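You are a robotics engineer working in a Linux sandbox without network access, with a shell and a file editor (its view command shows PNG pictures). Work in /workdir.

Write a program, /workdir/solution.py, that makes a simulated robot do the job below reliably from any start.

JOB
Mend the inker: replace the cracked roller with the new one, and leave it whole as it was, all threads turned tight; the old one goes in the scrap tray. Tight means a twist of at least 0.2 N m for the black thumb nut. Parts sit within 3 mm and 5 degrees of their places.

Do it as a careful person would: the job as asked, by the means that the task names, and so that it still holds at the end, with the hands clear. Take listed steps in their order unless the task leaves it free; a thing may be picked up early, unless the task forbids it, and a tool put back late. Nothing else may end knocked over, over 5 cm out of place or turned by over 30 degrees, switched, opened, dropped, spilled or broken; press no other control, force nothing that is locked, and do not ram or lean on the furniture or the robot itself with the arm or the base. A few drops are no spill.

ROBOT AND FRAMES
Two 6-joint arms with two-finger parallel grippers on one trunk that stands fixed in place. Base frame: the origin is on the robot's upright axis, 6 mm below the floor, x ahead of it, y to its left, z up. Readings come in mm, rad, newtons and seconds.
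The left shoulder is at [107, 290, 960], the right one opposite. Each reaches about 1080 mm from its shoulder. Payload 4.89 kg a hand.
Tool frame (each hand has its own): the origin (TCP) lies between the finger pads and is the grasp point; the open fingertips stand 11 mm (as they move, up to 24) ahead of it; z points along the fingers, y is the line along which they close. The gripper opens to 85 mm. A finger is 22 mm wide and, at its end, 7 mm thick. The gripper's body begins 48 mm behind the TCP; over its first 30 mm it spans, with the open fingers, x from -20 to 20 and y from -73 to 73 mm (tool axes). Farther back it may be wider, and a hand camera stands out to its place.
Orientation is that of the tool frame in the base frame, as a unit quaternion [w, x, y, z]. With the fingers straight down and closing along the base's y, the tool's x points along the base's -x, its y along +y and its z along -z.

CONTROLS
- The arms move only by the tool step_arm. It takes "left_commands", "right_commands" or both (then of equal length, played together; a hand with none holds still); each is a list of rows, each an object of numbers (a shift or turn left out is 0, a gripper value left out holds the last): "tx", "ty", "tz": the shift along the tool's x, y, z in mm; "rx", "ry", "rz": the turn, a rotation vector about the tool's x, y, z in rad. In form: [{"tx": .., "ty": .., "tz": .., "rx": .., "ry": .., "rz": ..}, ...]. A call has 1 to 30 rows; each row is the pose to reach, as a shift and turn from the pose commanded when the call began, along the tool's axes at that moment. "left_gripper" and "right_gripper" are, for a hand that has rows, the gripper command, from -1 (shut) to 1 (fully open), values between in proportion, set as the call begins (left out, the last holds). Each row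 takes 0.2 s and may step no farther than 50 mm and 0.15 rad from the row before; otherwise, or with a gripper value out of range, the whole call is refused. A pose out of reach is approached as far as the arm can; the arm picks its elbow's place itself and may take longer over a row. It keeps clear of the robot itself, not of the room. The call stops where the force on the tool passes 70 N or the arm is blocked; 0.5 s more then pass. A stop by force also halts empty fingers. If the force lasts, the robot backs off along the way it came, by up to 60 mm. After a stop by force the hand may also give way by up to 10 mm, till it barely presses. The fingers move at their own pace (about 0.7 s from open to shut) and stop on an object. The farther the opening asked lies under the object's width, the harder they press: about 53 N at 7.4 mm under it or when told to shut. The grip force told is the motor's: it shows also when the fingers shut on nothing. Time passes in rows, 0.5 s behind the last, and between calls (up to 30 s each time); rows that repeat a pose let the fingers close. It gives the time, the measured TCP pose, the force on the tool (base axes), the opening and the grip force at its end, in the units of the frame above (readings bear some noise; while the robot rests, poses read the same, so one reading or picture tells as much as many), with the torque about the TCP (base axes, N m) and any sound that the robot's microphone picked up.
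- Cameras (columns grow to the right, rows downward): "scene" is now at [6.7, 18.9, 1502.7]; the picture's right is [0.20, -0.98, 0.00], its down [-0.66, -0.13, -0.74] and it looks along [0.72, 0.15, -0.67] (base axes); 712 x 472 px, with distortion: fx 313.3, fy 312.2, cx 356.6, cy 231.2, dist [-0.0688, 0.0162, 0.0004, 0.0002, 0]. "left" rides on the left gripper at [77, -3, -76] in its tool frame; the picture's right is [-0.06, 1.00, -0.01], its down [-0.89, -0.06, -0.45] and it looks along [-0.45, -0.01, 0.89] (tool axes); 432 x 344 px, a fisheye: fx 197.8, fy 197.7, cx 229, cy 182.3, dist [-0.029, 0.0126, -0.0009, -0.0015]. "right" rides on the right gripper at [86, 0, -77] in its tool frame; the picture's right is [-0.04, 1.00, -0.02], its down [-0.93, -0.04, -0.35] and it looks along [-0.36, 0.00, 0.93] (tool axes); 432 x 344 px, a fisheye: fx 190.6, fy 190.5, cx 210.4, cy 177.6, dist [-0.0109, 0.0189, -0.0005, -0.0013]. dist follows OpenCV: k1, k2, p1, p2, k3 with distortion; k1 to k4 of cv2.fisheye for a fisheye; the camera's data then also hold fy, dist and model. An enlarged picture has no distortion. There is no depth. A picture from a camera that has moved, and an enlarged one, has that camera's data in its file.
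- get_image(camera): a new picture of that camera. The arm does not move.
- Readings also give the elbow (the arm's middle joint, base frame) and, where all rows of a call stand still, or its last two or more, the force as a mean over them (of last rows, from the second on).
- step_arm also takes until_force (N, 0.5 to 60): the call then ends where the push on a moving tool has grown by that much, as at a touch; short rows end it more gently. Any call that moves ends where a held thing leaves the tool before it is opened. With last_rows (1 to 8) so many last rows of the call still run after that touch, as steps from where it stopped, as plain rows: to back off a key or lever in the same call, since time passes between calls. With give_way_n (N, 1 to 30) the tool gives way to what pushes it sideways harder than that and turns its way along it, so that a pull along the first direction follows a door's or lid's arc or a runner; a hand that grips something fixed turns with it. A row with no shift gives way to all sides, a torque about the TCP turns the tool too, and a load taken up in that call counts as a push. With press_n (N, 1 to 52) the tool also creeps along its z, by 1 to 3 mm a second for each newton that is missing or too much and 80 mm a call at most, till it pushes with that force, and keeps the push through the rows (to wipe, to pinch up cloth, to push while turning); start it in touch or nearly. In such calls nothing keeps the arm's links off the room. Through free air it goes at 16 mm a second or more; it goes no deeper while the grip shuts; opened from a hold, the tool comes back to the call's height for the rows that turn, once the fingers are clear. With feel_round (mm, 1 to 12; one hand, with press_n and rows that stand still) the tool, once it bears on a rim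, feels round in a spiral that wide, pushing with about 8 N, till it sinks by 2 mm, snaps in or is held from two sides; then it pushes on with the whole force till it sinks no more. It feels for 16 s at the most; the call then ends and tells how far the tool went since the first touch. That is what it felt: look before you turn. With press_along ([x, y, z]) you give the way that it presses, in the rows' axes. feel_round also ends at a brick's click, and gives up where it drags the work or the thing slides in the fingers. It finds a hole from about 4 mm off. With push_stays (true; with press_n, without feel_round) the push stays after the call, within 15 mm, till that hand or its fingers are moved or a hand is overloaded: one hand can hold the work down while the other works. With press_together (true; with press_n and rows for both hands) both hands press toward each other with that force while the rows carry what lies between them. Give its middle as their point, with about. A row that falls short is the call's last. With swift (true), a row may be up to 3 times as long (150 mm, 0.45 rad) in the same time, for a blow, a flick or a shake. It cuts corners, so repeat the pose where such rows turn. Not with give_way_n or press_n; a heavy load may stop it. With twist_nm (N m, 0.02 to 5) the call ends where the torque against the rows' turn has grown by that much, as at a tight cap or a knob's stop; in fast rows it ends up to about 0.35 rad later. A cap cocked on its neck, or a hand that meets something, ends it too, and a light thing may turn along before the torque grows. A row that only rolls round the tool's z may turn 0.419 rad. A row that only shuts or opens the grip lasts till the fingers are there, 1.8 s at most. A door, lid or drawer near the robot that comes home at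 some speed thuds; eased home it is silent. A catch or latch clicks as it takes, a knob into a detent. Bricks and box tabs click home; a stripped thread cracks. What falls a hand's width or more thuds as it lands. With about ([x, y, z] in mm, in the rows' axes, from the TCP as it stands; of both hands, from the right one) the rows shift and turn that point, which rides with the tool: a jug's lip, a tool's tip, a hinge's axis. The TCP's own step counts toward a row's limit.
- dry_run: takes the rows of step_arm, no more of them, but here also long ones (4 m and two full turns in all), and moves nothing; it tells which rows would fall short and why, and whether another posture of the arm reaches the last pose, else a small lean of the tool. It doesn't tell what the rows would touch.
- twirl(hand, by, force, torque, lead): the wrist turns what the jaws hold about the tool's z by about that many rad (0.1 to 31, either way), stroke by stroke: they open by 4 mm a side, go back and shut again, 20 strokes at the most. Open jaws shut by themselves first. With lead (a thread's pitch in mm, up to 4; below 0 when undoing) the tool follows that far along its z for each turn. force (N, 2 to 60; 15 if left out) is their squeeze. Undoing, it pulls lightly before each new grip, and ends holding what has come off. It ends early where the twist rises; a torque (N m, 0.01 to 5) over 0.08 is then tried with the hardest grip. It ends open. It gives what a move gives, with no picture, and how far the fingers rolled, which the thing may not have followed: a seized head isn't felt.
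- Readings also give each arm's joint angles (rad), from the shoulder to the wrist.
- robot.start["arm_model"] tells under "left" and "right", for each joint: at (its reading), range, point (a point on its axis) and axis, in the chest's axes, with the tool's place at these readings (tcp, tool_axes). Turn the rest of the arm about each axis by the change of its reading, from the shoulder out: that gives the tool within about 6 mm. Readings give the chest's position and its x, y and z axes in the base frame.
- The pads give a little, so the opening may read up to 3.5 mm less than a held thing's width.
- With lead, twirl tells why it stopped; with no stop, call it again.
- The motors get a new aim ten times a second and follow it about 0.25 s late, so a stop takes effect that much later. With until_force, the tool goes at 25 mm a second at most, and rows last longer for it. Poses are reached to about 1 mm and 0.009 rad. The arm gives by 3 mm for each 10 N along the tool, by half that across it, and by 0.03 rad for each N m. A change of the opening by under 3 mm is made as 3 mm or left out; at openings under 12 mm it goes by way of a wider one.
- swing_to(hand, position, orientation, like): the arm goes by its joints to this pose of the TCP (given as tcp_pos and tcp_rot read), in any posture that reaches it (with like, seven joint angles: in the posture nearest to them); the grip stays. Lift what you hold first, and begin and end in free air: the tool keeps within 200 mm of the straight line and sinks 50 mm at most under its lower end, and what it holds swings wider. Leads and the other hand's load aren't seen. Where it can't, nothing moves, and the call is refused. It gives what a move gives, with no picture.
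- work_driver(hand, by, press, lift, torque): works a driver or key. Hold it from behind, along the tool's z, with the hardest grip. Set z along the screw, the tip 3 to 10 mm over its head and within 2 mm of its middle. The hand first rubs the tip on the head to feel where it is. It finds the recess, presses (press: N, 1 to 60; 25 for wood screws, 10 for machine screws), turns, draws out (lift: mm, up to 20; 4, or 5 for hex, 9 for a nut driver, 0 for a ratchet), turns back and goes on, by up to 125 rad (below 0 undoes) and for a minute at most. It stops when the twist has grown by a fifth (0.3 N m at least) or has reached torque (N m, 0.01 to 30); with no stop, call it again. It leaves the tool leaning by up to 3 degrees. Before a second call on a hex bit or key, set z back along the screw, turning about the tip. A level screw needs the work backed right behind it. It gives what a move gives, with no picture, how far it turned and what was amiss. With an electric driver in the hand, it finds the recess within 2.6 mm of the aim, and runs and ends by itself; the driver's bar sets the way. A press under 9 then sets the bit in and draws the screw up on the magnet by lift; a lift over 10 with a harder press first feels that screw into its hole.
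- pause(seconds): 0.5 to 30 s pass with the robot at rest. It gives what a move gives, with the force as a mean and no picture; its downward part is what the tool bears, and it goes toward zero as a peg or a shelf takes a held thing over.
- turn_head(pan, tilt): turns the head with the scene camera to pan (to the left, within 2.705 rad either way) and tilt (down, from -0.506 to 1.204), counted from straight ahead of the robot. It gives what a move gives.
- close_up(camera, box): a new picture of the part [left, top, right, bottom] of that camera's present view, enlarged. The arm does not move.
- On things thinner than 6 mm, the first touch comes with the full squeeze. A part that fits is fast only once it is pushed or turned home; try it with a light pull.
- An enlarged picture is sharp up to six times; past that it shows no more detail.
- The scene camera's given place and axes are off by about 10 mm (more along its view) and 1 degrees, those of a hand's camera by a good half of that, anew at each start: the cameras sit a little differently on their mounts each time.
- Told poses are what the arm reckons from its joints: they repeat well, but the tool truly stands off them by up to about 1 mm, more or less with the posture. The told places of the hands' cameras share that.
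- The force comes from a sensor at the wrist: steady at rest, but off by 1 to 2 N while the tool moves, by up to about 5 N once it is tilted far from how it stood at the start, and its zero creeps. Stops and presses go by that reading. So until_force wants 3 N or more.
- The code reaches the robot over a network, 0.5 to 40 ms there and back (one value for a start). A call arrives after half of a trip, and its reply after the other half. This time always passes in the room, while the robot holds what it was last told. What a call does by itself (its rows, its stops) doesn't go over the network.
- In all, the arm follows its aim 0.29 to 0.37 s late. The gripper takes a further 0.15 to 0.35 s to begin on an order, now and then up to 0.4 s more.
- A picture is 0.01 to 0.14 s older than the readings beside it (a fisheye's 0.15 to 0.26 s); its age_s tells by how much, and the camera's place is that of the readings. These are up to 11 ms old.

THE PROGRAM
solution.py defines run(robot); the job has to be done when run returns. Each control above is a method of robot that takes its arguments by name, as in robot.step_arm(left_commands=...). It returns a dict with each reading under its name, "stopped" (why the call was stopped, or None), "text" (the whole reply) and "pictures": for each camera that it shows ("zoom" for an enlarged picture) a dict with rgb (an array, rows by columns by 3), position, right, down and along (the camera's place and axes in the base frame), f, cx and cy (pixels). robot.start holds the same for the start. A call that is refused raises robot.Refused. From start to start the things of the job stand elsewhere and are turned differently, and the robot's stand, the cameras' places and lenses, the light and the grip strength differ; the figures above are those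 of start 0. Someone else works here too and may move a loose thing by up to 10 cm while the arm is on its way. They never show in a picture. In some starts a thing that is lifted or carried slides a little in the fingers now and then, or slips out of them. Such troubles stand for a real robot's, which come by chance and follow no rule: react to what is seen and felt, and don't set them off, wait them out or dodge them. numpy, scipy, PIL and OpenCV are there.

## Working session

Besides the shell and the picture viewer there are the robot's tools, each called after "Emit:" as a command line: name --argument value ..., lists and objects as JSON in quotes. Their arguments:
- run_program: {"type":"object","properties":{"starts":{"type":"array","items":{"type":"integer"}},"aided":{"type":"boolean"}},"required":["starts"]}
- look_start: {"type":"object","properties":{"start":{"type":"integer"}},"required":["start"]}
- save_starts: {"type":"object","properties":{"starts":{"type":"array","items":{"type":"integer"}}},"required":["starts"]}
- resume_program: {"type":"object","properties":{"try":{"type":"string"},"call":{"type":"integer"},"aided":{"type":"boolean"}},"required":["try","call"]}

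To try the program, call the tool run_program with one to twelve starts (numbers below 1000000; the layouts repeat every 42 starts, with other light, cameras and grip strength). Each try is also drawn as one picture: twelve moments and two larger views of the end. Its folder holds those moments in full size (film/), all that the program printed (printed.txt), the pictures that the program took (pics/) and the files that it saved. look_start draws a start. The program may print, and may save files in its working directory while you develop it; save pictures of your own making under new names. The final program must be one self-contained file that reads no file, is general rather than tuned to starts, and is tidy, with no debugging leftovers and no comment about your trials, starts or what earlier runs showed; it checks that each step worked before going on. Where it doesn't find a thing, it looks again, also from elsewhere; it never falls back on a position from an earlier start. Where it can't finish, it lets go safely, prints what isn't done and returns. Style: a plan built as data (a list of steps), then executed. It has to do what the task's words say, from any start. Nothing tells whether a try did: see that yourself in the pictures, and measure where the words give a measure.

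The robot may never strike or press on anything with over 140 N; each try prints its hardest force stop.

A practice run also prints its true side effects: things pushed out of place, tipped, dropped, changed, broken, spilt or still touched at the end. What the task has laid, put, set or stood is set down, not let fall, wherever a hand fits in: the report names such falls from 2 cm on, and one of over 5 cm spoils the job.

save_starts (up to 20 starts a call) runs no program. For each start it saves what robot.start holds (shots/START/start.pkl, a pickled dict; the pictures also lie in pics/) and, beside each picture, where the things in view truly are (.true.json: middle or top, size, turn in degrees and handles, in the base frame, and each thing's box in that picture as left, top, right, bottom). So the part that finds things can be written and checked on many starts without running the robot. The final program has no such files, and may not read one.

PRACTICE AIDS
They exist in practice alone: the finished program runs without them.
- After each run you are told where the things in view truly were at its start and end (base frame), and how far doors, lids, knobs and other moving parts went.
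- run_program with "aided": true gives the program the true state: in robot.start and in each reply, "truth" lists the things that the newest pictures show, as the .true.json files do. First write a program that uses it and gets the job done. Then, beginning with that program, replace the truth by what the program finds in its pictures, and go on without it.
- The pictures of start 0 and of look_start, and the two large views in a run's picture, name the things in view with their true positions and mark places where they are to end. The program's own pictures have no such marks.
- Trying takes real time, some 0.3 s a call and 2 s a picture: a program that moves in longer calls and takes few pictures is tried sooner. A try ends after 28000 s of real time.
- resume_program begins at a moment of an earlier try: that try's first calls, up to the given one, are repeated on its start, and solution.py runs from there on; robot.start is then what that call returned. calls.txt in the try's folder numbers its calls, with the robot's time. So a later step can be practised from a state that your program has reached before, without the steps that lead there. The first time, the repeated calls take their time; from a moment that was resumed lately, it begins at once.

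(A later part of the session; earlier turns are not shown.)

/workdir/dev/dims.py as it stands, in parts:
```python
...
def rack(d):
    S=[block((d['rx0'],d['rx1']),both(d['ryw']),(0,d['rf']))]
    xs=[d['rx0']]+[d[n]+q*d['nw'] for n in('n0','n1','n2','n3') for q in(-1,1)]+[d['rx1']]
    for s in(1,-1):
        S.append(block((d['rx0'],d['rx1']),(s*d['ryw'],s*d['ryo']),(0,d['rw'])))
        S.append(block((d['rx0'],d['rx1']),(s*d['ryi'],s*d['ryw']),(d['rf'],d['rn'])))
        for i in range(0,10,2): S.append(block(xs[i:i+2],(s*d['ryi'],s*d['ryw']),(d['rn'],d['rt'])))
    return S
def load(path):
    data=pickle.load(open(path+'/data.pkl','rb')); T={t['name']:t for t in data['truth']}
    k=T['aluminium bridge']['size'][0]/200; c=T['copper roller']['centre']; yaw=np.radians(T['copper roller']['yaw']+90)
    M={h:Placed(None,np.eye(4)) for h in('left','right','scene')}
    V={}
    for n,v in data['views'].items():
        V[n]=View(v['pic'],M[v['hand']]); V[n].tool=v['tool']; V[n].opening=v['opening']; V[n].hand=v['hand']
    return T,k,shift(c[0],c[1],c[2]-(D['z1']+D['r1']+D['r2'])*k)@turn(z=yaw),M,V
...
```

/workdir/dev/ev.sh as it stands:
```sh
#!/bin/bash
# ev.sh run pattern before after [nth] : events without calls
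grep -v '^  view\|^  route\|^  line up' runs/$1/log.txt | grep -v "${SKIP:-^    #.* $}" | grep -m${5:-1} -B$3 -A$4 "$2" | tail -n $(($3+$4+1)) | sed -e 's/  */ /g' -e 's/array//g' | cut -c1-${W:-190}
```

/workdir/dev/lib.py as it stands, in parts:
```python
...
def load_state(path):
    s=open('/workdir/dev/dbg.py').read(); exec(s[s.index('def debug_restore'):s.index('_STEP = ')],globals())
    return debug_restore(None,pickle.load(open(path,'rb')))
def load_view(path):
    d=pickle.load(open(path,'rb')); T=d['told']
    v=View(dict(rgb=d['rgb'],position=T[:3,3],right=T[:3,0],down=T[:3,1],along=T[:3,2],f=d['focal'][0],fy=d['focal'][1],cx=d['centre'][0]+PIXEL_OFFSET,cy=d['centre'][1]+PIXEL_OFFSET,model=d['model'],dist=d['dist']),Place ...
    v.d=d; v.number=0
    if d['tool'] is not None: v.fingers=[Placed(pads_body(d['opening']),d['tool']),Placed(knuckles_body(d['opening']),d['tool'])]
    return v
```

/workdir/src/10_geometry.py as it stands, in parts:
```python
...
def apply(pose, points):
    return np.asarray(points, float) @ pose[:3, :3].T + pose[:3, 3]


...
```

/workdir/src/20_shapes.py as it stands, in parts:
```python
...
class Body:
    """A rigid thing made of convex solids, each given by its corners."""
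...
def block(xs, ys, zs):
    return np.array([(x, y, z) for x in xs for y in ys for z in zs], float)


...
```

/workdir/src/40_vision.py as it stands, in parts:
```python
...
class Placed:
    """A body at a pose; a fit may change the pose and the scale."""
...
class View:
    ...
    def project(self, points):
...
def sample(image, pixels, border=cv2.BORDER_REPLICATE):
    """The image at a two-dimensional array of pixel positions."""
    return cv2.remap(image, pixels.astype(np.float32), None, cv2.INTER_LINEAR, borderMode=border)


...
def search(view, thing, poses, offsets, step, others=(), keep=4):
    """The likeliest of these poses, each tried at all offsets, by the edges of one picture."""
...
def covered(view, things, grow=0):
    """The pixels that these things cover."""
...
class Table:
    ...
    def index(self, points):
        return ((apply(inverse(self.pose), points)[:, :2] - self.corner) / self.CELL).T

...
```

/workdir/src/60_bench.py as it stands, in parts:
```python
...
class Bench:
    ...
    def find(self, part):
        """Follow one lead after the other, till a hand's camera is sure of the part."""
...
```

View /tmp/a.png

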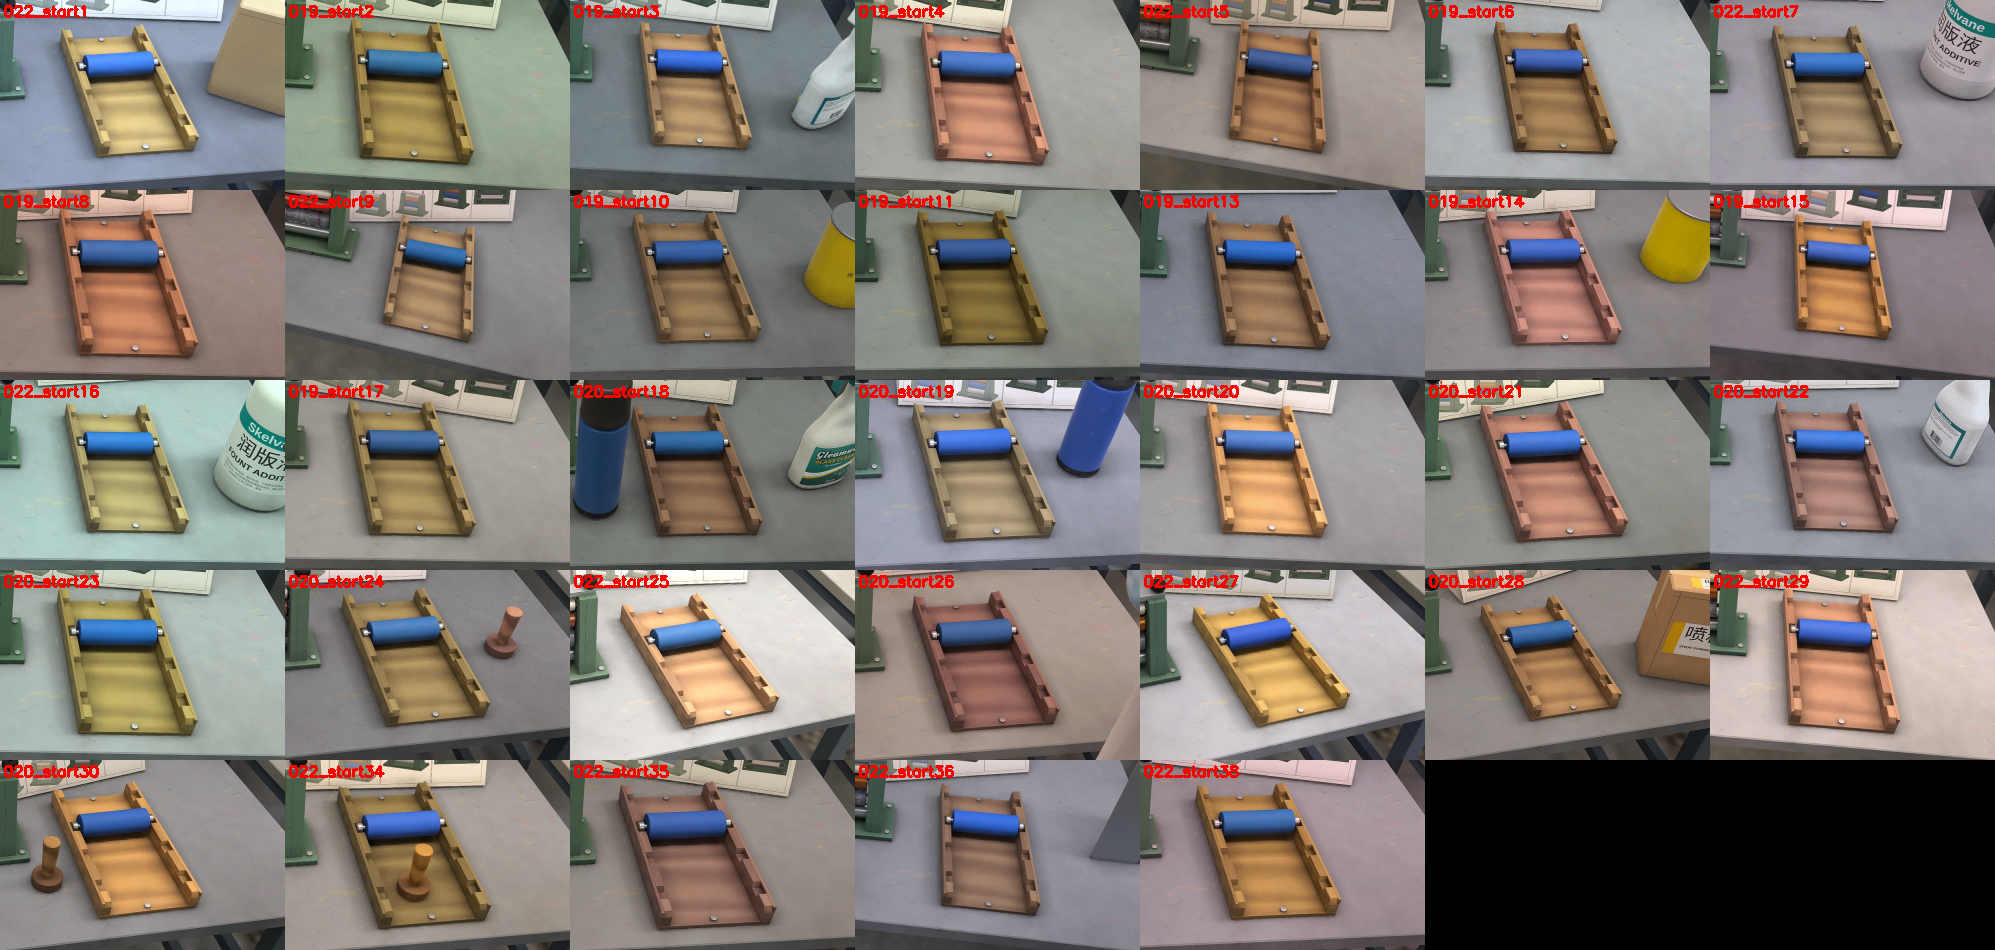

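```bash
cd /workdir && SKIP='zzzz' W=220 dev/ev.sh 022_start7 'MISHAP.*row 26' 26 8; grep -n 'route' runs/022_start7/log.txt | tail -8
```

```text
 #128 267.9 r 15 {} [805.6 -72.7 944.8] err [-0.99 -0.02 -0.4 ] 0.006 F [ 0.3 -0.3 0.1] M [ 0.01 0. -0.04] w 26.0 70.9 
 #129 269.2 r 3 {} [805.6 -72.7 944.8] err [-0.99 -0.02 -3.4 ] 0.006 F [-0.2 0.4 -8.3] M [-0.01 0.02 -0.01] w 26.0 70.9 
 pull 0.0 [-0.2 0.4 -8.3]
 #130 270.1 r 1 {} [805.6 -72.7 944.8] err [-0.99 -0.02 -0.4 ] 0.006 F [-1.1 -0.1 -0.1] M [ 0.02 0.03 -0.01] w 26.0 70.7 
 #131 274.8 r 18 {'gripper': -0.15} [805.5 -72.8 944.4] err [-1.09 -0.12 -0.8 ] 0.005 F [-0.1 0.1 -0.3] M [ 0. -0.02 -0.01] w 35.6 0.1 
 #132 276.3 r 1 {'gripper': -1.0} [805.3 -72.6 944.5] err [-1.29 0.08 -0.7 ] 0.006 F [-0.2 0.3 -0.6] M [ 0.01 -0.02 -0.02] w 26.0 70.4 
 #133 280.1 r 15 {} [805.4 -72.6 945.4] err [-1.19 0.08 -0.72] 0.005 F [ 0.6 -0.1 -0.5] M [ 0.02 0.07 -0.03] w 26.0 70.7 
 #134 281.4 r 3 {} [805.4 -72.6 945.4] err [-1.19 0.08 -3.72] 0.005 F [-0.4 0. -8.7] M [ 0.04 -0.02 -0.02] w 26.0 71.3 
 pull 0.0 [-0.4 0. -8.7]
 #135 282.3 r 1 {} [805.4 -72.6 945.4] err [-1.19 0.08 -0.72] 0.005 F [-1. -0.3 -0.2] M [ 0.04 0.02 -0.01] w 26.0 70.7 
 #136 287.2 r 18 {'gripper': -0.15} [805.4 -72.5 945.5] err [-1.19 0.18 -0.62] 0.007 F [ 0.1 -0.1 -0.1] M [ 0.01 0.01 -0.01] w 35.6 0.1 
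 #137 288.7 r 1 {'gripper': -1.0} [805.3 -72.3 945.7] err [-1.29 0.38 -0.42] 0.006 F [-0.2 0.3 0. ] M [ 0.07 0.02 -0.03] w 26.0 71.2 
 #138 292.5 r 15 {} [805.6 -72.3 946.7] err [-0.99 0.38 -0.34] 0.003 F [ 0.2 -0.8 0. ] M [ 0.01 -0.02 -0.01] w 26.0 70.9 
 #139 293.8 r 3 {} [805.4 -72.5 949.6] err [-1.19 0.18 -0.44] 0.003 F [ 0. -0.1 -0.6] M [ 0.02 0. -0.02] w 26.0 71.0 
 pull 2.8999999999999773 [ 0. -0.1 -0.6]
 #140 295.6 r 5 {'until_force': 25} [805.1 -72.4 969.5] err [-1.6 0.38 -0.62] 0.001 F [ 0.1 -0.2 -0.6] M [ 0.03 0. -0.02] w 26.0 71.2 
 #141 297.1 r 2 {} [ 806.2 -127.4 969.5] err [-0.93 0.04 -0.62] 0.002 F [ 0.1 -0.1 -0.4] M [0.01 0.02 0. ] w 26.0 70.6 
DROP right nut [ 1.04 -141.57 204.77]
 #142 298.4 r 1 {'gripper': -0.15} [ 806.2 -127.5 969.6] err [-0.93 -0.06 -0.52] 0.002 F [ 0.2 0.5 -0.4] M [-0.07 0.03 -0.01] w 35.6 0.1 ['heard: thud']
 #143 299.9 r 1 {'gripper': -1.0} [ 806.2 -127.5 969.6] err [-0.93 -0.06 -0.52] 0.002 F [-0.1 0. -0.3] M [ 0. -0.01 -0.02] w 0.0 56.5 
MISHAP 143 TEST DROP of right nut
 #145 302.5 r 1 {'gripper': -0.01} [ 806.2 -127.5 969.6] err [-0.93 -0.06 -0.52] 0.002 F [0.1 0.2 0. ] M [-0.02 0.03 -0.02] w 41.7 0.0 
 #146 304.4 r 6 {} [ 806.2 -126.6 1019.6] err [-0.9 0.81 -0.52] 0.002 F [ 0.7 0.1 -0.3] M [ 0. 0.1 -0.01] w 41.7 0.0 
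 #147 310.7 r 28 {} [ 519.3 -599.8 1230.3] err [-0.7 0.2 0.3] 0.007 F [-0.1 0.2 -0.3] M [-0.02 -0.02 -0.03] w 41.7 0.0 
 patches scene [(([ 800., -123.]), 1425.0)] truth [806.0, -127.0, 754.0] yaw -15.0 tilt 0
 #149 316.7 r 26 {} [807.2 -73.6 927.7] err [-1.03 0.52 40.18] 0.008 F [0. 0.6 1.9] M [ 0. 0.06 -0.01] w 41.7 0.2 stopped in row 26 (right hand): the force on the tool passed its limit at 70 N (the readings are from afte
MISHAP 149 the right arm stopped in row 26 (right hand): the force on the tool passed its limit at 70 N (the readings are from after the stop); the commanded pose is now the measured one
 #150 322.5 r 25 {} [ 520.5 -599.6 1230.6] err [0.5 0.4 0.6] 0.003 F [ 0.3 0.4 -0.2] M [-0.04 0.05 -0.01] w 41.7 0.1 ['stops so far: 1, the hardest at 70 N']
 patches scene [(([ 800., -126.]), 1375.0)] truth [806.0, -127.0, 754.0] yaw -15.0 tilt 0
 #152 328.5 r 26 {} [807.8 -76. 927.7] err [-0.43 0.54 40.18] 0.004 F [0.6 0. 1.9] M [0. 0.07 0.01] w 41.7 0.0 stopped in row 26 (right hand): the force on the tool passed its limit at 70 N (the readings are from after t
MISHAP 152 the right arm stopped in row 26 (right hand): the force on the tool passed its limit at 70 N (the readings are from after the stop); the commanded pose is now the measured one
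 #153 334.4 r 25 {} [ 520.2 -598.8 1231.9] err [0.2 1.2 1.9] 0.004 F [ 0.3 0. -0.5] M [ 0. 0.06 -0.02] w 41.7 0.1 ['stops so far: 2, the hardest at 70 N']
 patches scene [(([ 800., -126.]), 1375.0)] truth [806.0, -127.0, 754.0] yaw -15.0 tilt 0
 #155 341.0 r 26 {} [807.2 -76.4 927.1] err [-1.03 0.14 39.58] 0.023 F [ 0. -0.9 5.4] M [-0.03 0.16 0. ] w 42.0 0.7 stopped in row 26 (right hand): the force on the tool passed its limit at 72 N (the readings are from af
MISHAP 155 the right arm stopped in row 26 (right hand): the force on the tool passed its limit at 72 N (the readings are from after the stop); the commanded pose is now the measured one
186:  route [9467.61 9468.01 9189.87 3173.17 3155.25]
189:  route [5970.42 5970.82 5971.02    2.21    1.03]
193:  route [9462.42 9462.82 9189.85 3173.16 3155.24]
196:  route [5969.64 5970.04 5970.24    2.21    1.04]
200:  route [9462.42 9462.82 9189.85 3173.16 3155.24]
203:  route [5973.26 5973.66 5973.86    2.56    1.04]
207:  route [9462.42 9462.82 9189.85 3173.16 3155.24]
210:  route [5973.09 5973.49 5973.69    2.48    1.02]
```

```bash
cd /workdir && grep -v '^  view\|^  route\|weigh\|^    #.* $' runs/022_start5/log.txt | sed -n '/^DROP/,$p' | sed -e 's/  */ /g' -e 's/array//g' | cut -c1-200 | head -60
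```

```text
DROP left nut [ 0.04 120.28 231.83]
 #94 183.7 l 1 {'gripper': -0.1} [839.9 107. 982.5] err [-0.15 0.48 0.02] 0.001 F [-0.4 0. -0.1] M [ 0.01 -0.06 -0.05] w 37.9 0.1 ['heard: thud']
MISHAP 95 TEST DROP of left nut
 patches scene [(([923., 122.]), 1125.0)] truth [789.0, -98.0, 918.0] yaw -14.0 tilt 0
 examine [923.32 121.88 736.48] 0.83 [927.51 122.78 745.33] [ 44.05 -8.58 -171.15]
 found left nut 0.65 [930. 121.48 740.78] [131.43 122.99 -0. ] 3.141592653589793 0.0 truth [930.0, 121.0, 740.0] yaw 214.0 tilt 180
 choice 6.71 ('left', ([-12.76, 0. , -16.42, -0. , -2.19, -0. ]), ([ 0., 0., 150.]))
 choice 0.89 ('left', ([ 7.55, 0. , -20.06, 0. , 2.93, 0. ]), ([ 0., 0., -20.]))
 confirm left nut 0.57 [ 1.17 0.07 -0.57 -0. 0. -0.89] [930.14 122.64 741.35] truth [930.0, 121.0, 740.0] yaw 214.0 tilt 180
MISHAP 112 the fingers met something on their way to the left nut
 patches scene [(([923., 122.]), 1150.0)] truth [930.0, 121.0, 740.0] yaw 214.0 tilt 180
 examine [923.32 121.88 736.48] 0.81 [927.44 122.05 745.68] [-39.92 6.69 143.8 ]
 found left nut 0.67 [930.16 121.61 740.75] [-131.73 -122.66 0. ] 3.141592638688632 0.0 truth [930.0, 121.0, 740.0] yaw 214.0 tilt 180
 choice 8.15 ('left', ([-12.76, 0. , -16.42, -0. , -2.19, -0. ]), ([ 0., 0., 170.]))
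 choice 0.89 ('left', ([ 2.55, 0. , -20.06, 0. , 2.93, 0. ]), ([ 0., 0., -40.]))
 confirm left nut 0.5 [ 0.82 0.27 -0.57 0. -0. 0.92] [930.48 122.41 741.32] truth [930.0, 121.0, 740.0] yaw 214.0 tilt 180
MISHAP 128 the fingers met something on their way to the left nut
 patches scene [(([923., 122.]), 1125.0)] truth [930.0, 121.0, 740.0] yaw 214.0 tilt 180
 examine [923.32 121.88 736.48] 0.81 [927.58 121.97 745.21] [-39.33 6.36 142.3 ]
 found left nut 0.67 [930.2 121.63 740.65] [-175.91 -38.17 0. ] 3.1415926325163688 0.0 truth [930.0, 121.0, 740.0] yaw 214.0 tilt 180
 choice 8.75 ('left', ([-12.76, 0. , -16.42, -0. , -2.19, -0. ]), ([ 0., 0., 100.]))
 choice 0.89 ('left', ([ 7.55, 0. , -20.06, 0. , 2.93, 0. ]), ([ 0., 0., -90.]))
 confirm left nut 0.55 [ 0.62 -0.79 -0.7 -0. 0. -0.82] [930.44 122.6 741.35] truth [930.0, 121.0, 740.0] yaw 214.0 tilt 180
MISHAP 144 the fingers met something on their way to the left nut
 patches scene [(([923., 122.]), 1100.0)] truth [930.0, 121.0, 740.0] yaw 214.0 tilt 180
 examine [923.32 121.88 736.48] 0.8 [927.31 121.94 745.43] [-39.44 6.79 142.18]
 found left nut 0.67 [930.1 121.4 740.78] [110.43 142.15 -0. ] 3.141592653589793 0.0 truth [930.0, 121.0, 740.0] yaw 214.0 tilt 180
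 choice 9.29 ('left', ([-12.76, 0. , -16.42, -0. , -2.19, -0. ]), ([ 0., 0., 170.]))
 choice 0.89 ('left', ([ 7.55, 0. , -20.06, 0. , 2.93, 0. ]), ([ 0., 0., -10.]))
 confirm left nut 0.51 [ 1.49 0.54 -0.63 -0. -0. -0.77] [930.26 122.98 741.41] truth [930.0, 121.0, 740.0] yaw 214.0 tilt 180
MISHAP 161 the fingers met something on their way to the left nut
 patches scene [(([923., 122.]), 1150.0)] truth [930.0, 121.0, 740.0] yaw 214.0 tilt 180
 examine [923.32 121.88 736.48] 0.8 [927.4 122.62 745.75] [-44.09 6.15 159.28]
 found left nut 0.67 [930. 121.69 740.68] [175.87 38.32 -0. ] 3.141592653589793 0.0 truth [930.0, 121.0, 740.0] yaw 214.0 tilt 180
 choice 10.12 ('left', ([-12.76, 0. , -16.42, -0. , -2.19, -0. ]), ([ 0., 0., 110.]))
 choice 0.89 ('left', ([ 7.55, 0. , -20.06, 0. , 2.93, 0. ]), ([ 0., 0., -90.]))
 confirm left nut 0.58 [ 0.89 -0.38 -0.54 0. 0. 0.86] [930.66 122.41 741.22] truth [930.0, 121.0, 740.0] yaw 214.0 tilt 180
MISHAP 178 the fingers met something on their way to the left nut
 patches scene [(([923., 122.]), 1125.0)] truth [930.0, 121.0, 740.0] yaw 214.0 tilt 180
 examine [923.32 121.88 736.48] 0.81 [929.18 121.78 738.34] [ -0.94 2.7 -76.58]
 found left nut 0.67 [930.2 121.53 740.7 ] [110.65 141.97 -0. ] 3.141592653589793 0.0 truth [930.0, 121.0, 740.0] yaw 214.0 tilt 180
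 choice 11.15 ('left', ([-12.76, 0. , -16.42, -0. , -2.19, -0. ]), ([ -0., -0., -180.]))
 choice 0.89 ('left', ([ 7.55, 0. , -20.06, 0. , 2.93, 0. ]), ([ 0., 0., -10.]))
 confirm left nut 0.42 [-0.35 -0.1 0.21 0. -0. 1.1 ] [930.18 121.17 740.48] truth [930.0, 121.0, 740.0] yaw 214.0 tilt 180
MISHAP 197 the left arm stopped in row 5 (left hand): the held thing left the tool; the commanded pose is now the measured one
 patches scene [(([942., 136.]), 1675.0)] truth [943.0, 137.0, 747.0] yaw 213.0 tilt 90
 examine [941.5 135.84 736.48] 0.66 [941.47 137.91 751.5 ] [ 108.65 32.11 -107.19]
 found left nut 0.56 [942.84 137.48 747.45] [ 109.22 31.23 -109.22] 1.5707963267948966 0.0 truth [943.0, 137.0, 747.0] yaw 213.0 tilt 90
 choice 3563.87 ('left', ([-11.03, 0. , 18. , 0. , -0.62, 0. ]), ([0., 0., 0.]))
 choice 40.3 ('left', ([-20.06, 0. , 7.55, 0. , -1.36, 0. ]), ([0., 0., 0.]))
 drag 0.5879441881813735 left [59.49 7.83 0. ] [942.84 137.48 761.45] [ 0.38 -0.35 -0.85]
MISHAP 214 the left nut had to be drawn clear
```

```bash
cd /workdir && SKIP='weigh' W=230 dev/ev.sh 022_start5 'MISHAP 112' 9 2;  SKIP='weigh' W=230 dev/ev.sh 022_start5 'MISHAP 144' 4 0; SKIP='weigh' W=230 dev/ev.sh 022_start5 'MISHAP 197' 7 0; grep -B3 'confirm left nut 0.57' runs/022_start5/log.txt | grep view
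```

```text
 examine [923.32 121.88 736.48] 0.83 [927.51 122.78 745.33] [ 44.05 -8.58 -171.15]
 #105 213.0 l 24 {'gripper': 1.0} [925.8 154.4 880.1] err [0.12 0.47 0.12] 0.002 F [-1.1 -0.6 -0.6] M [ 0.04 -0.09 0.07] w 85.2 0.1 
 found left nut 0.65 [930. 121.48 740.78] [131.43 122.99 -0. ] 3.141592653589793 0.0 truth [930.0, 121.0, 740.0] yaw 214.0 tilt 180
 choice 6.71 ('left', ([-12.76, 0. , -16.42, -0. , -2.19, -0. ]), ([ 0., 0., 150.]))
 choice 0.89 ('left', ([ 7.55, 0. , -20.06, 0. , 2.93, 0. ]), ([ 0., 0., -20.]))
 #108 224.8 l 30 {'gripper': 0.02} [918.1 147.9 802.5] err [0.74 0.16 0.12] 0.004 F [-0.2 -0.8 -1.4] M [-0.11 -0.04 0.03] w 43.2 0.0 
 #109 225.9 l 2 {'gripper': 0.02} [917.7 147.4 800.7] err [ 0.55 -0.19 0.24] 0.004 F [-0.4 -0.8 -1.3] M [-0.1 -0.06 0.05] w 43.2 0.0 
 confirm left nut 0.57 [ 1.17 0.07 -0.57 -0. 0. -0.89] [930.14 122.64 741.35] truth [930.0, 121.0, 740.0] yaw 214.0 tilt 180
 #112 229.1 l 10 {'until_force': 6} [917.6 148.4 778.8] err [ 0.89 0.07 -0.09] 0.004 F [-0.1 -0.9 -1.3] M [-0.1 -0.03 0.04] w 43.2 0.1 stopped in row 5 (left hand): TOUCH; the commanded pose now lies on the row's line, as far alon
MISHAP 112 the fingers met something on their way to the left nut
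 #114 231.0 l 1 {'gripper': 0.02} [917.6 148.5 779. ] err [0.89 0.17 0.11] 0.005 F [-0.2 -0.9 -1.3] M [-0.1 -0.04 0.05] w 43.2 0.1 
 #115 232.8 l 6 {} [909.8 163. 820.6] err [0.46 0.09 0.16] 0.005 F [ 0. -0.8 -1.8] M [-0.14 -0.05 0. ] w 43.2 0.0 
 choice 0.89 ('left', ([ 7.55, 0. , -20.06, 0. , 2.93, 0. ]), ([ 0., 0., -90.]))
 #141 309.4 l 30 {'gripper': 0.02} [923.9 149.6 800.4] err [ 0.98 -0.2 0.08] 0.008 F [-0.1 -0.6 -1.3] M [-0.11 0.02 0. ] w 43.2 0.0 
 confirm left nut 0.55 [ 0.62 -0.79 -0.7 -0. 0. -0.82] [930.44 122.6 741.35] truth [930.0, 121.0, 740.0] yaw 214.0 tilt 180
 #144 313.2 l 10 {'until_force': 6} [924.1 146.8 768.5] err [ 1.15 -0.79 1.53] 0.016 F [ 0. -2.1 0.5] M [-0.01 0.04 0.03] w 43.2 0.1 stopped in row 8 (left hand): TOUCH; the commanded pose now lies on the row's line, as far along 
MISHAP 144 the fingers met something on their way to the left nut
 choice 0.89 ('left', ([ 7.55, 0. , -20.06, 0. , 2.93, 0. ]), ([ 0., 0., -10.]))
 #191 433.9 l 13 {'gripper': -0.14} [925.1 131.1 812.2] err [-0.32 -1.11 0.18] 0.005 F [-0.1 -0.4 -0.4] M [ 0.02 0. -0.01] w 36.4 0.0 
 confirm left nut 0.42 [-0.35 -0.1 0.21 0. -0. 1.1 ] [930.18 121.17 740.48] truth [930.0, 121.0, 740.0] yaw 214.0 tilt 180
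 #194 438.4 l 10 {'until_force': 6} [927. 127.8 760.7] err [-0.52 -1.03 0.28] 0.004 F [-0.1 -0.4 0.3] M [0.05 0. 0. ] w 36.4 0.1 
 #195 439.6 l 1 {'gripper': -1.0} [927.1 127.8 760.9] err [-0.42 -1.03 0.48] 0.004 F [0.2 0. 0.2] M [0. 0. 0.] w 27.6 59.4 
 #196 441.9 l 6 {'until_force': 25} [925. 132. 791.6] err [-0.76 -0.46 -0.62] 0.001 F [ 0.2 -0.4 -1.2] M [ 0.02 0.03 -0.04] w 27.6 59.7 
 #197 443.9 l 21 {} [921.7 132.8 927. ] err [215.06 48.12 144.49] 0.124 F [-0.2 -0.2 -0.6] M [ 0. -0.01 -0.02] w 0.0 42.9 stopped in row 5 (left hand): the held thing left the tool; the commanded pose is now the measured one 
MISHAP 197 the left arm stopped in row 5 (left hand): the held thing left the tool; the commanded pose is now the measured one
  view 23 left
```

```bash
cd /workdir && grep -v '^  view\|^  route\|weigh\|^    #.* $' runs/022_start35/log.txt | sed -n '/^STEP 5/,/^STEP 6/p' | sed -e 's/  */ /g' -e 's/array//g' | cut -c1-200 | head -60
```

```text
STEP 5 cracked roller tray calls 206 wall 435 cpu 20
 choice 15.35 ('left', ([ -0. , -16.64, 12.55, -0.21, 0.21, 1.56]), ([ 0., -4., 0.]))
 confirm cracked roller 0.77 [-0.64 0.26 0.46 -0.45 -0. 0.1 ] [848.05 -59.84 818.73] truth [848.0, -60.0, 818.0] yaw 0.0 tilt 5
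DROP cracked roller [ 9.1 161.82 279.55]
 #216 451.7 l 1 {'gripper': 0.35} [ 856.4 85.1 1029.5] err [ 1.03 -0.35 2.26] 0.006 F [ 0.3 0.4 -0.3] M [-0.06 0.02 -0.02] w 57.2 0.0 ['heard: thud']
MISHAP 217 TEST DROP of cracked roller
 patches scene [(([887., 118.]), 9650.0), (([908., 353.]), 34125.0), (([621., -24.]), 550.0)] truth [889.0, 350.0, 766.0] yaw 163.0 tilt 174
 examine [887.39 117.75 741.24] 0.04 [826.81 74.28 764.59] [ 2.52 1.78 69.05]
 examine [908.36 352.5 741.24] 0.62 [888.33 350.15 766.29] [ 0.44 -0.05 -16.76]
 found cracked roller 0.69 [888.32 349.98 766.59] [ 0.27 -0.03 -16.65] 0.0 0.0 truth [889.0, 350.0, 766.0] yaw 163.0 tilt 174
 choice 1.71 ('left', ([-0. , -0. , 6.43, 0. , -0. , 1.57]), ([0., 0., 0.]))
 choice 6.32 ('left', ([-0. , 0. , 6.43, -0. , -0. , -1.57]), ([0., 0., 0.]))
 confirm cracked roller 0.79 [ 0.52 -0.3 -0.47 0.11 0. -0.09] [888.73 349.54 766.12] truth [889.0, 350.0, 766.0] yaw 163.0 tilt 174
MISHAP 236 the fingers met something on their way to the cracked roller
 patches scene [(([908., 352.]), 34050.0), (([887., 118.]), 9650.0), (([621., -24.]), 550.0), (([ 622., -104.]), 100.0)] truth [889.0, 350.0, 766.0] yaw 163.0 tilt 174
 examine [908.34 352.48 741.24] 0.64 [888.4 350.35 765.31] [ -0.95 0.11 -16.56]
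 found cracked roller 0.7 [888.5 350.06 766.9 ] [ 0.29 -0.09 -16.61] 0.0 0.0 truth [889.0, 350.0, 766.0] yaw 163.0 tilt 174
 choice 1.69 ('left', ([ 0. , 0.93, 7.61, -0.1 , 0.1 , 1.57]), ([0., 8., 0.]))
 choice 6.28 ('left', ([-0. , 0. , 6.43, -0. , -0. , -1.57]), ([0., 0., 0.]))
 confirm cracked roller 0.84 [ 0.46 -0.56 -0.36 -0.13 0. -0.12] [888.78 349.39 766.54] truth [889.0, 350.0, 766.0] yaw 163.0 tilt 174
 in hand cracked roller 0.71 [ 0.05 0.26 -0.92 -0.35 -0. -0.15] [879.85 213.91 821.38] truth [880.0, 214.0, 821.0] yaw 176.0 tilt 170
 tray red 0.04 5705 [879.41 214.95 737.24] truth [903.0, 335.0, 742.0] yaw 0.0 tilt None
 in hand cracked roller 0.77 [ 0.1 0.19 0.35 -0.23 -0.01 0.08] [906.16 333.84 822.21] truth [906.0, 334.0, 822.0] yaw 181.0 tilt 166
 tray red 1.0 3178 [905.91 335.32 737.24] truth [903.0, 335.0, 742.0] yaw 0.0 tilt None
 lowered True [ 0.64 -1.52 1.1 ]
 confirm cracked roller 0.75 [-0.31 -1.6 1.11 0.2 0. 0.4 ] [905.61 333.72 766.02] truth [905.0, 334.0, 766.0] yaw 181.0 tilt 163
STEP 6 new roller inker calls 274 wall 566 cpu 39
```

```bash
cd /workdir && cat > dev/drops.py <<'E'
import glob,re,os,pickle,numpy as np,sys
rows=[]
for r in sorted(glob.glob('runs/0*_start*')):
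    if not os.path.exists(r+'/log.txt') or not os.path.exists(r+'/s00.pkl') or r.startswith('runs/021'): continue
    try: F=pickle.load(open(r+'/s00.pkl','rb'))['frame'][0]
    except Exception as e: continue
    L=open(r+'/log.txt').read().split('\n'); step=''
    for i,l in enumerate(L):
        if l.startswith('STEP'): step=' '.join(l.split()[1:l.split().index('calls')])
        pos=None
        if l.startswith('DROP'): pos=np.array(re.search(r'\[(.*?)\]',l).group(1).split(),float); kind='test'
        elif l.startswith('    #') and 'left the tool' in l:
            p=np.array(re.search(r'\} \[(.*?)\]',l).group(1).split(),float); pos=np.linalg.inv(F)[:3]@np.r_[p,1]; kind='NAT '
        if pos is None: continue
        out='?'
        for m in L[i+1:]:
            if m.startswith('  found'):
                t=re.search(r'truth \[(.*?)\]',m); q=np.array(re.search(r'\[(.*?)\]',m).group(1).split(),float)
                out=str((np.linalg.inv(F)[:3]@np.r_[q,1]).round())+' '+m[m.find('yaw'):] ; break
            if 'not to be found' in m: out='LOST'; break
            if m.startswith('STEP'): break
        rows.append((step.split(' ',1)[1].replace('left ','').replace('right ',''),kind,r[5:],pos.round(),out))
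for x in sorted(rows,key=lambda x:(x[0],x[1])): print(*x)
E
python3 dev/drops.py | sed -e 's/  */ /g' -e 's/\.\([] ]\)/\1/g'
```

```text
bridge aside NAT 016_start4 [ -0 1 226] [ 1 -0 175] 6
bridge aside test 020_start20 [-113 -17 236] [-83 -31 4] yaw 9.0 tilt 180
bridge aside test 020_start23 [ -0 0 275] [ 0 0 182] yaw 7.0 tilt 0
bridge aside test 022_start1 [-22 -0 236] [-88 -15 7] 
bridge aside test 022_start29 [-49 -0 276] LOST
bridge aside test 022_start34 [-48 0 276] [-100 -4 14] yaw 0.0 tilt 90
bridge aside test 022_start36 [-37 15 283] LOST
bridge aside test 022_start38 [-48 -0 235] [-143 15 18] yaw 13.0 tilt 2
bridge inker NAT 022_start16 [-97 3 179] [-84 23 5] 
bridge inker test 020_start18 [-56 28 342] [-245 34 12] yaw -28.0 tilt 90
bridge inker test 022_start16 [-172 -2 236] [-78 1 12] yaw 7.0 tilt 90
bridge inker test 022_start27 [ 1 -1 236] [ 1 -3 194] yaw 13.0 tilt 0
bridge inker test 022_start38 [ -1 0 236] [ -0 -1 171] yaw 12.0 tilt 0
bridge inker test 022_start9 [-59 -1 236] LOST
copper roller aside NAT 016_start6 [ -1 -0 192] [ -0 1 110] 3
copper roller aside NAT 019_start15 [ -2 0 169] [ 0 1 109] yaw -5.0 tilt 62
copper roller aside NAT 019_start8 [ -3 3 168] [ 1 0 123] yaw -6.0 tilt 28
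copper roller aside test 020_start24 [ -90 -300 154] [ -88 -299 37] yaw 5.0 tilt 11
copper roller aside test 022_start36 [-52 -40 372] LOST
copper roller inker NAT 022_start35 [ -89 -298 246] [ -91 -300 39] yaw -2.0 tilt 34
cracked roller tray test 022_start35 [ 9 162 280] [ 43 410 29] yaw 163.0 tilt 174
cracked roller tray test 022_start38 [ 4 52 281] [ 79 -76 21] yaw 191.0 tilt 48
cream roller aside NAT 019_start17 [-161 -299 227] [-162 -285 34] yaw 0.0 tilt 141
cream roller aside test 020_start20 [-158 -299 153] [-165 -301 37] yaw -1.0 tilt 101
cream roller aside test 020_start23 [-171 -299 69] [-172 -299 38] yaw 7.0 tilt 11
cream roller aside test 022_start1 [-38 -70 241] [-178 -57 15] yaw -4.0 tilt 155
cream roller aside test 022_start38 [-26 -41 280] [-129 75 14] yaw 205.0 tilt 113
cream roller inker NAT 016_start5 [ -85 -149 250] [-93 -61 15] 0
cream roller inker test 020_start23 [-25 -43 242] [-154 -12 15] yaw 141.0 tilt 58
cream roller inker test 022_start16 [-162 -296 189] [-136 -298 40] yaw -14.0 tilt 34
new roller inker NAT 020_start20 [ -9 -302 239] [ -11 -302 44] yaw -1.0 tilt 13
nut aside NAT 013_start34 [-120 60 123] ?
nut aside NAT 016_start5 [-119 60 166] [-122 60 9] 0
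nut aside NAT 019_start15 [-120 45 46] [-115 45 8] yaw 144.0 tilt 0
nut aside NAT 019_start6 [-119 -47 126] [-118 -45 7] yaw 164.0 tilt 0
nut aside NAT 020_start21 [-12 88 250] LOST
nut aside NAT 022_start5 [ 73 165 195] [ 93 175 15] yaw 213.0 tilt 90
nut aside NAT 022_start9 [-120 -91 45] [-123 -131 8] yaw 255.0 tilt 180
nut aside test 020_start19 [-17 89 232] LOST
nut aside test 020_start22 [-56 67 231] LOST
nut aside test 020_start26 [-63 75 232] LOST
nut aside test 020_start28 [-121 45 27] [-120 45 8] yaw 209.0 tilt 0
nut aside test 020_start28 [ -8 -82 231] LOST
nut aside test 020_start30 [-81 71 232] [-106 232 9] yaw 56.0 tilt 180
nut aside test 022_start1 [ -1 -114 232] [ -28 -171 10] yaw -79.0 tilt 180
nut aside test 022_start16 [-101 93 231] [-152 131 8] yaw -11.0 tilt 0
nut aside test 022_start25 [ -1 93 231] LOST
nut aside test 022_start27 [-86 150 231] [-82 152 7] yaw -69.0 tilt 0
nut aside test 022_start29 [-101 -123 273] [-220 76 8] yaw -64.0 tilt 180
nut aside test 022_start38 [ 1 147 232] [ 1 148 7] yaw 249.0 tilt 0
nut aside test 022_start5 [ 0 120 232] [ 84 156 8] yaw 214.0 tilt 180
nut aside test 022_start7 [ 1 -142 205] ?
nut inker NAT 016_start5 [-132 -60 245] [-131 -59 8] 0
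nut inker NAT 019_start4 [-17 -89 250] [-39 40 22] yaw 89.0 tilt 0
nut inker test 020_start18 [ 2 86 212] [ -0 85 182] yaw 156.0 tilt 0
nut inker test 020_start18 [-103 143 272] [-157 346 9] 
nut inker test 022_start1 [ -25 -145 216] [-185 -173 9] yaw -26.0 tilt 0
nut inker test 022_start16 [ -0 112 213] [ 91 105 8] yaw -76.0 tilt 0
nut inker test 022_start35 [ 2 -98 239] [ -0 -96 205] yaw 187.0 tilt 0
nut inker test 022_start38 [-88 69 185] [-88 69 8] yaw -6.0 tilt 0
```

```bash
cd /workdir && sed -n '1,110p' src/40_vision.py; cat > dev/t10.py <<'E'
exec(open('/workdir/dev/lib.py').read())
best=pickle.load(open('/tmp/rackviews.pkl','rb'))
ims=[]
for s in sorted(best):
    r,n=best[s]; v=load_view(r+'/v%03d.pkl'%n); b=load_state(r+'/s00.pkl'); v.mount.pose=b.mounts['scene'].pose
    xs,ys=np.arange(-150,151),np.arange(-60,61)
    floor=apply(b.rack.matrix,block(xs,ys,(8,))).reshape(len(xs),len(ys),3)
    px=v.project(floor)
    walls=Placed(Body(*b.rack.body.solids[1:]),b.rack.pose,b.rack.scale)
    hid=sample(covered(v,[walls,b.parts['new roller']],6).astype(np.float32),px)>0
    t=cv2.GaussianBlur(sample(v.tone,px),(0,0),1.5)
    g=np.abs(cv2.Sobel(t,-1,1,0,scale=1/8)).max(axis=2)*~ndimage.binary_dilation(hid,iterations=3)
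    inner=g[25:-25]
    print(s,[int((inner>k).sum()) for k in (0.02,0.03,0.04,0.06)],end='; ')
    im=np.hstack([sample(v.rgb,px)[...,::-1],np.dstack([(g*3000).clip(0,255).astype(np.uint8)]*3)])[::-1]
    ims.append(im)
while len(ims)%8: ims.append(ims[0]*0)
cv2.imwrite('/tmp/a.png',np.vstack([np.hstack(ims[i:i+8]) for i in range(16,32,8)]))
E
python3 dev/t10.py
```

```text
# ---------------------------------------------------------------- seeing

class Placed:
    """A body at a pose; a fit may change the pose and the scale."""

    def __init__(self, body, pose, scale=1.0):
        self.body, self.pose, self.scale = body, pose, scale

    @property
    def matrix(self):
        return self.pose @ np.diag([self.scale] * 3 + [1.0])

    def at(self, x=0.0, y=0.0, z=0.0):
        """The pose at a point of the body."""
        return self.pose @ shift(*self.scale * np.array([x, y, z]))

    def distance(self, points):
        return self.scale * self.body.distance(apply(np.linalg.inv(self.matrix), points))

    def adjust(self, change):
        self.pose, self.scale = self.pose @ nudge(change), self.scale * (1 + change[6])


class View:
    """A picture with its camera. The mount corrects the place that the camera is said to have."""

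    def __init__(self, picture, mount):
        self.rgb, self.mount = picture["rgb"], mount
        axes = np.column_stack([picture[k] for k in ("right", "down", "along")])
        self.told = shift(*picture["position"]) @ turn(*Rotation.from_matrix(axes).as_rotvec())
        self.focal = np.array([picture["f"], picture.get("fy", picture["f"])])
        self.centre = np.array([picture["cx"], picture["cy"]]) - PIXEL_OFFSET
        self.model, self.dist = picture.get("model"), picture.get("dist")
        self.size = np.array(self.rgb.shape[1::-1])
        self.tone = cv2.GaussianBlur(np.log(self.rgb.astype(np.float32) + 25), (0, 0), 0.7)

    @property
    def pose(self):
        return self.told @ self.mount.pose

    def project(self, points):
        local = apply(inverse(self.pose), points)
        off = np.maximum(np.linalg.norm(local[..., :2], axis=-1), 1e-9)
        if self.model == "fisheye":
            angle = np.arctan2(off, local[..., 2])
            radius = angle * np.polyval([*self.dist[::-1], 1], angle ** 2)
        else:
            radius = np.minimum(off / np.maximum(local[..., 2], 1e-3), 20)
            if self.model == "radial":
                radius = radius * np.polyval([self.dist[1], self.dist[0], 1], radius ** 2)
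        return self.centre + self.focal * local[..., :2] * (radius / off)[..., None]

    def inside(self, pixels, border=3):
        return np.all((pixels >= border) & (pixels <= self.size - 1 - border), axis=-1)


def sample(image, pixels, border=cv2.BORDER_REPLICATE):
    """The image at a two-dimensional array of pixel positions."""
    return cv2.remap(image, pixels.astype(np.float32), None, cv2.INTER_LINEAR, borderMode=border)


def outline(view, thing, others=(), spacing=4.0):
    """Points (in the thing's own frame) on its visible edges, and the edges' normals in the picture."""
    matrix, eye = thing.matrix, view.pose[:3, 3]
    pairs = thing.body.edges_from(apply(np.linalg.inv(matrix), eye))
    ends = thing.body.corners[pairs]
    lengths = np.linalg.norm(np.diff(view.project(apply(matrix, ends)), axis=1)[:, 0], axis=1).clip(1e-6, 1500)
    total = np.cumsum(lengths)
    marks = np.arange(spacing / 2, total[-1], spacing)
    edge = np.searchsorted(total, marks)
    run = ends[edge, 1] - ends[edge, 0]
    share = (total[edge] - marks) / lengths[edge]
    local = ends[edge, 0] + share[:, None] * run
    world = apply(matrix, local)
    keep = np.flatnonzero(view.inside(view.project(world)))
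    for other in [thing] + [o for o in others if o is not thing]:
        back = np.linalg.inv(other.matrix)
        keep = keep[~other.body.hides(apply(back, world[keep]), apply(back, eye))]
    tangent = unit(view.project(apply(matrix, local[keep] + 0.1 * unit(run[keep]))) - view.project(world[keep]))
    outline.source = pairs[edge[keep]], share[keep]  #DBG
    return local[keep], tangent[:, ::-1] * [1, -1]


def edge_peaks(view, pixels, normals, reach):
    """Offsets and strengths (0 to 1) of the picture's edges along each normal."""
    steps = np.arange(-reach - 2, reach + 3)
    line = pixels[:, None] + steps[:, None] * normals[:, None]
    along = (normals[:, ::-1] * [1, -1])[:, None]
    strips = [sample(view.tone, line + k * along) for k in (-2, -1, 0, 1, 2)]
    profile = np.mean(strips, axis=0)
    slope = np.linalg.norm(profile[:, 2:] - profile[:, :-2], axis=2) / 2
    askew = np.linalg.norm(strips[3] + strips[4] - strips[0] - strips[1], axis=2)[:, 2:-2] / 6
    before, middle, after = slope[:, :-2], slope[:, 1:-1], slope[:, 2:]
    peak = (middle > before) & (middle >= after) & view.inside(line[:, 2:-2], 1)
    offsets = steps[2:-2] + peak * (after - before) / np.maximum(2 * (2 * middle - before - after), 1e-6)
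    height = peak * np.maximum(middle - 1.5 * askew - 0.006, 0)
    return offsets, height ** 2 / (height ** 2 + 0.03 ** 2)


def evidence(view, thing, others):
    """Pixels and normals along the thing's visible outline, and how clearly the picture shows an edge at each."""
    local, normals = outline(view, thing, others)
    if len(local) < 8:
        return np.zeros((1, 2)), np.zeros((1, 2)), np.zeros(1)
    pixels = view.project(apply(thing.matrix, local))
    offsets, strength = edge_peaks(view, pixels, normals, 3)
    return pixels, normals, np.max(strength * np.exp(-0.5 * (offsets / 1.5) ** 2), axis=1)

1 [32, 10, 0, 0]; 2 [0, 0, 0, 0]; 3 [34, 7, 0, 0]; 4 [14, 0, 0, 0]; 5 [178, 31, 2, 0]; 6 [0, 0, 0, 0]; 7 [3, 0, 0, 0]; 8 [17, 0, 0, 0]; 9 [37, 0, 0, 0]; 10 [11, 0, 0, 0]; 11 [9, 0, 0, 0]; 13 [55, 1, 0, 0]; 14 [5, 0, 0, 0]; 15 [10, 0, 0, 0]; 16 [0, 0, 0, 0]; 17 [2, 0, 0, 0]; 18 [5, 0, 0, 0]; 19 [0, 0, 0, 0]; 20 [8, 0, 0, 0]; 21 [7, 0, 0, 0]; 22 [0, 0, 0, 0]; 23 [18, 0, 0, 0]; 24 [53, 0, 0, 0]; 25 [67, 7, 0, 0]; 26 [0, 0, 0, 0]; 27 [57, 7, 0, 0]; 28 [13, 1, 0, 0]; 29 [43, 0, 0, 0]; 30 [24, 1, 0, 0]; 34 [3521, 2435, 1851, 1171]; 35 [2, 0, 0, 0]; 36 [0, 0, 0, 0]; 38 [3, 0, 0, 0]; 
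```

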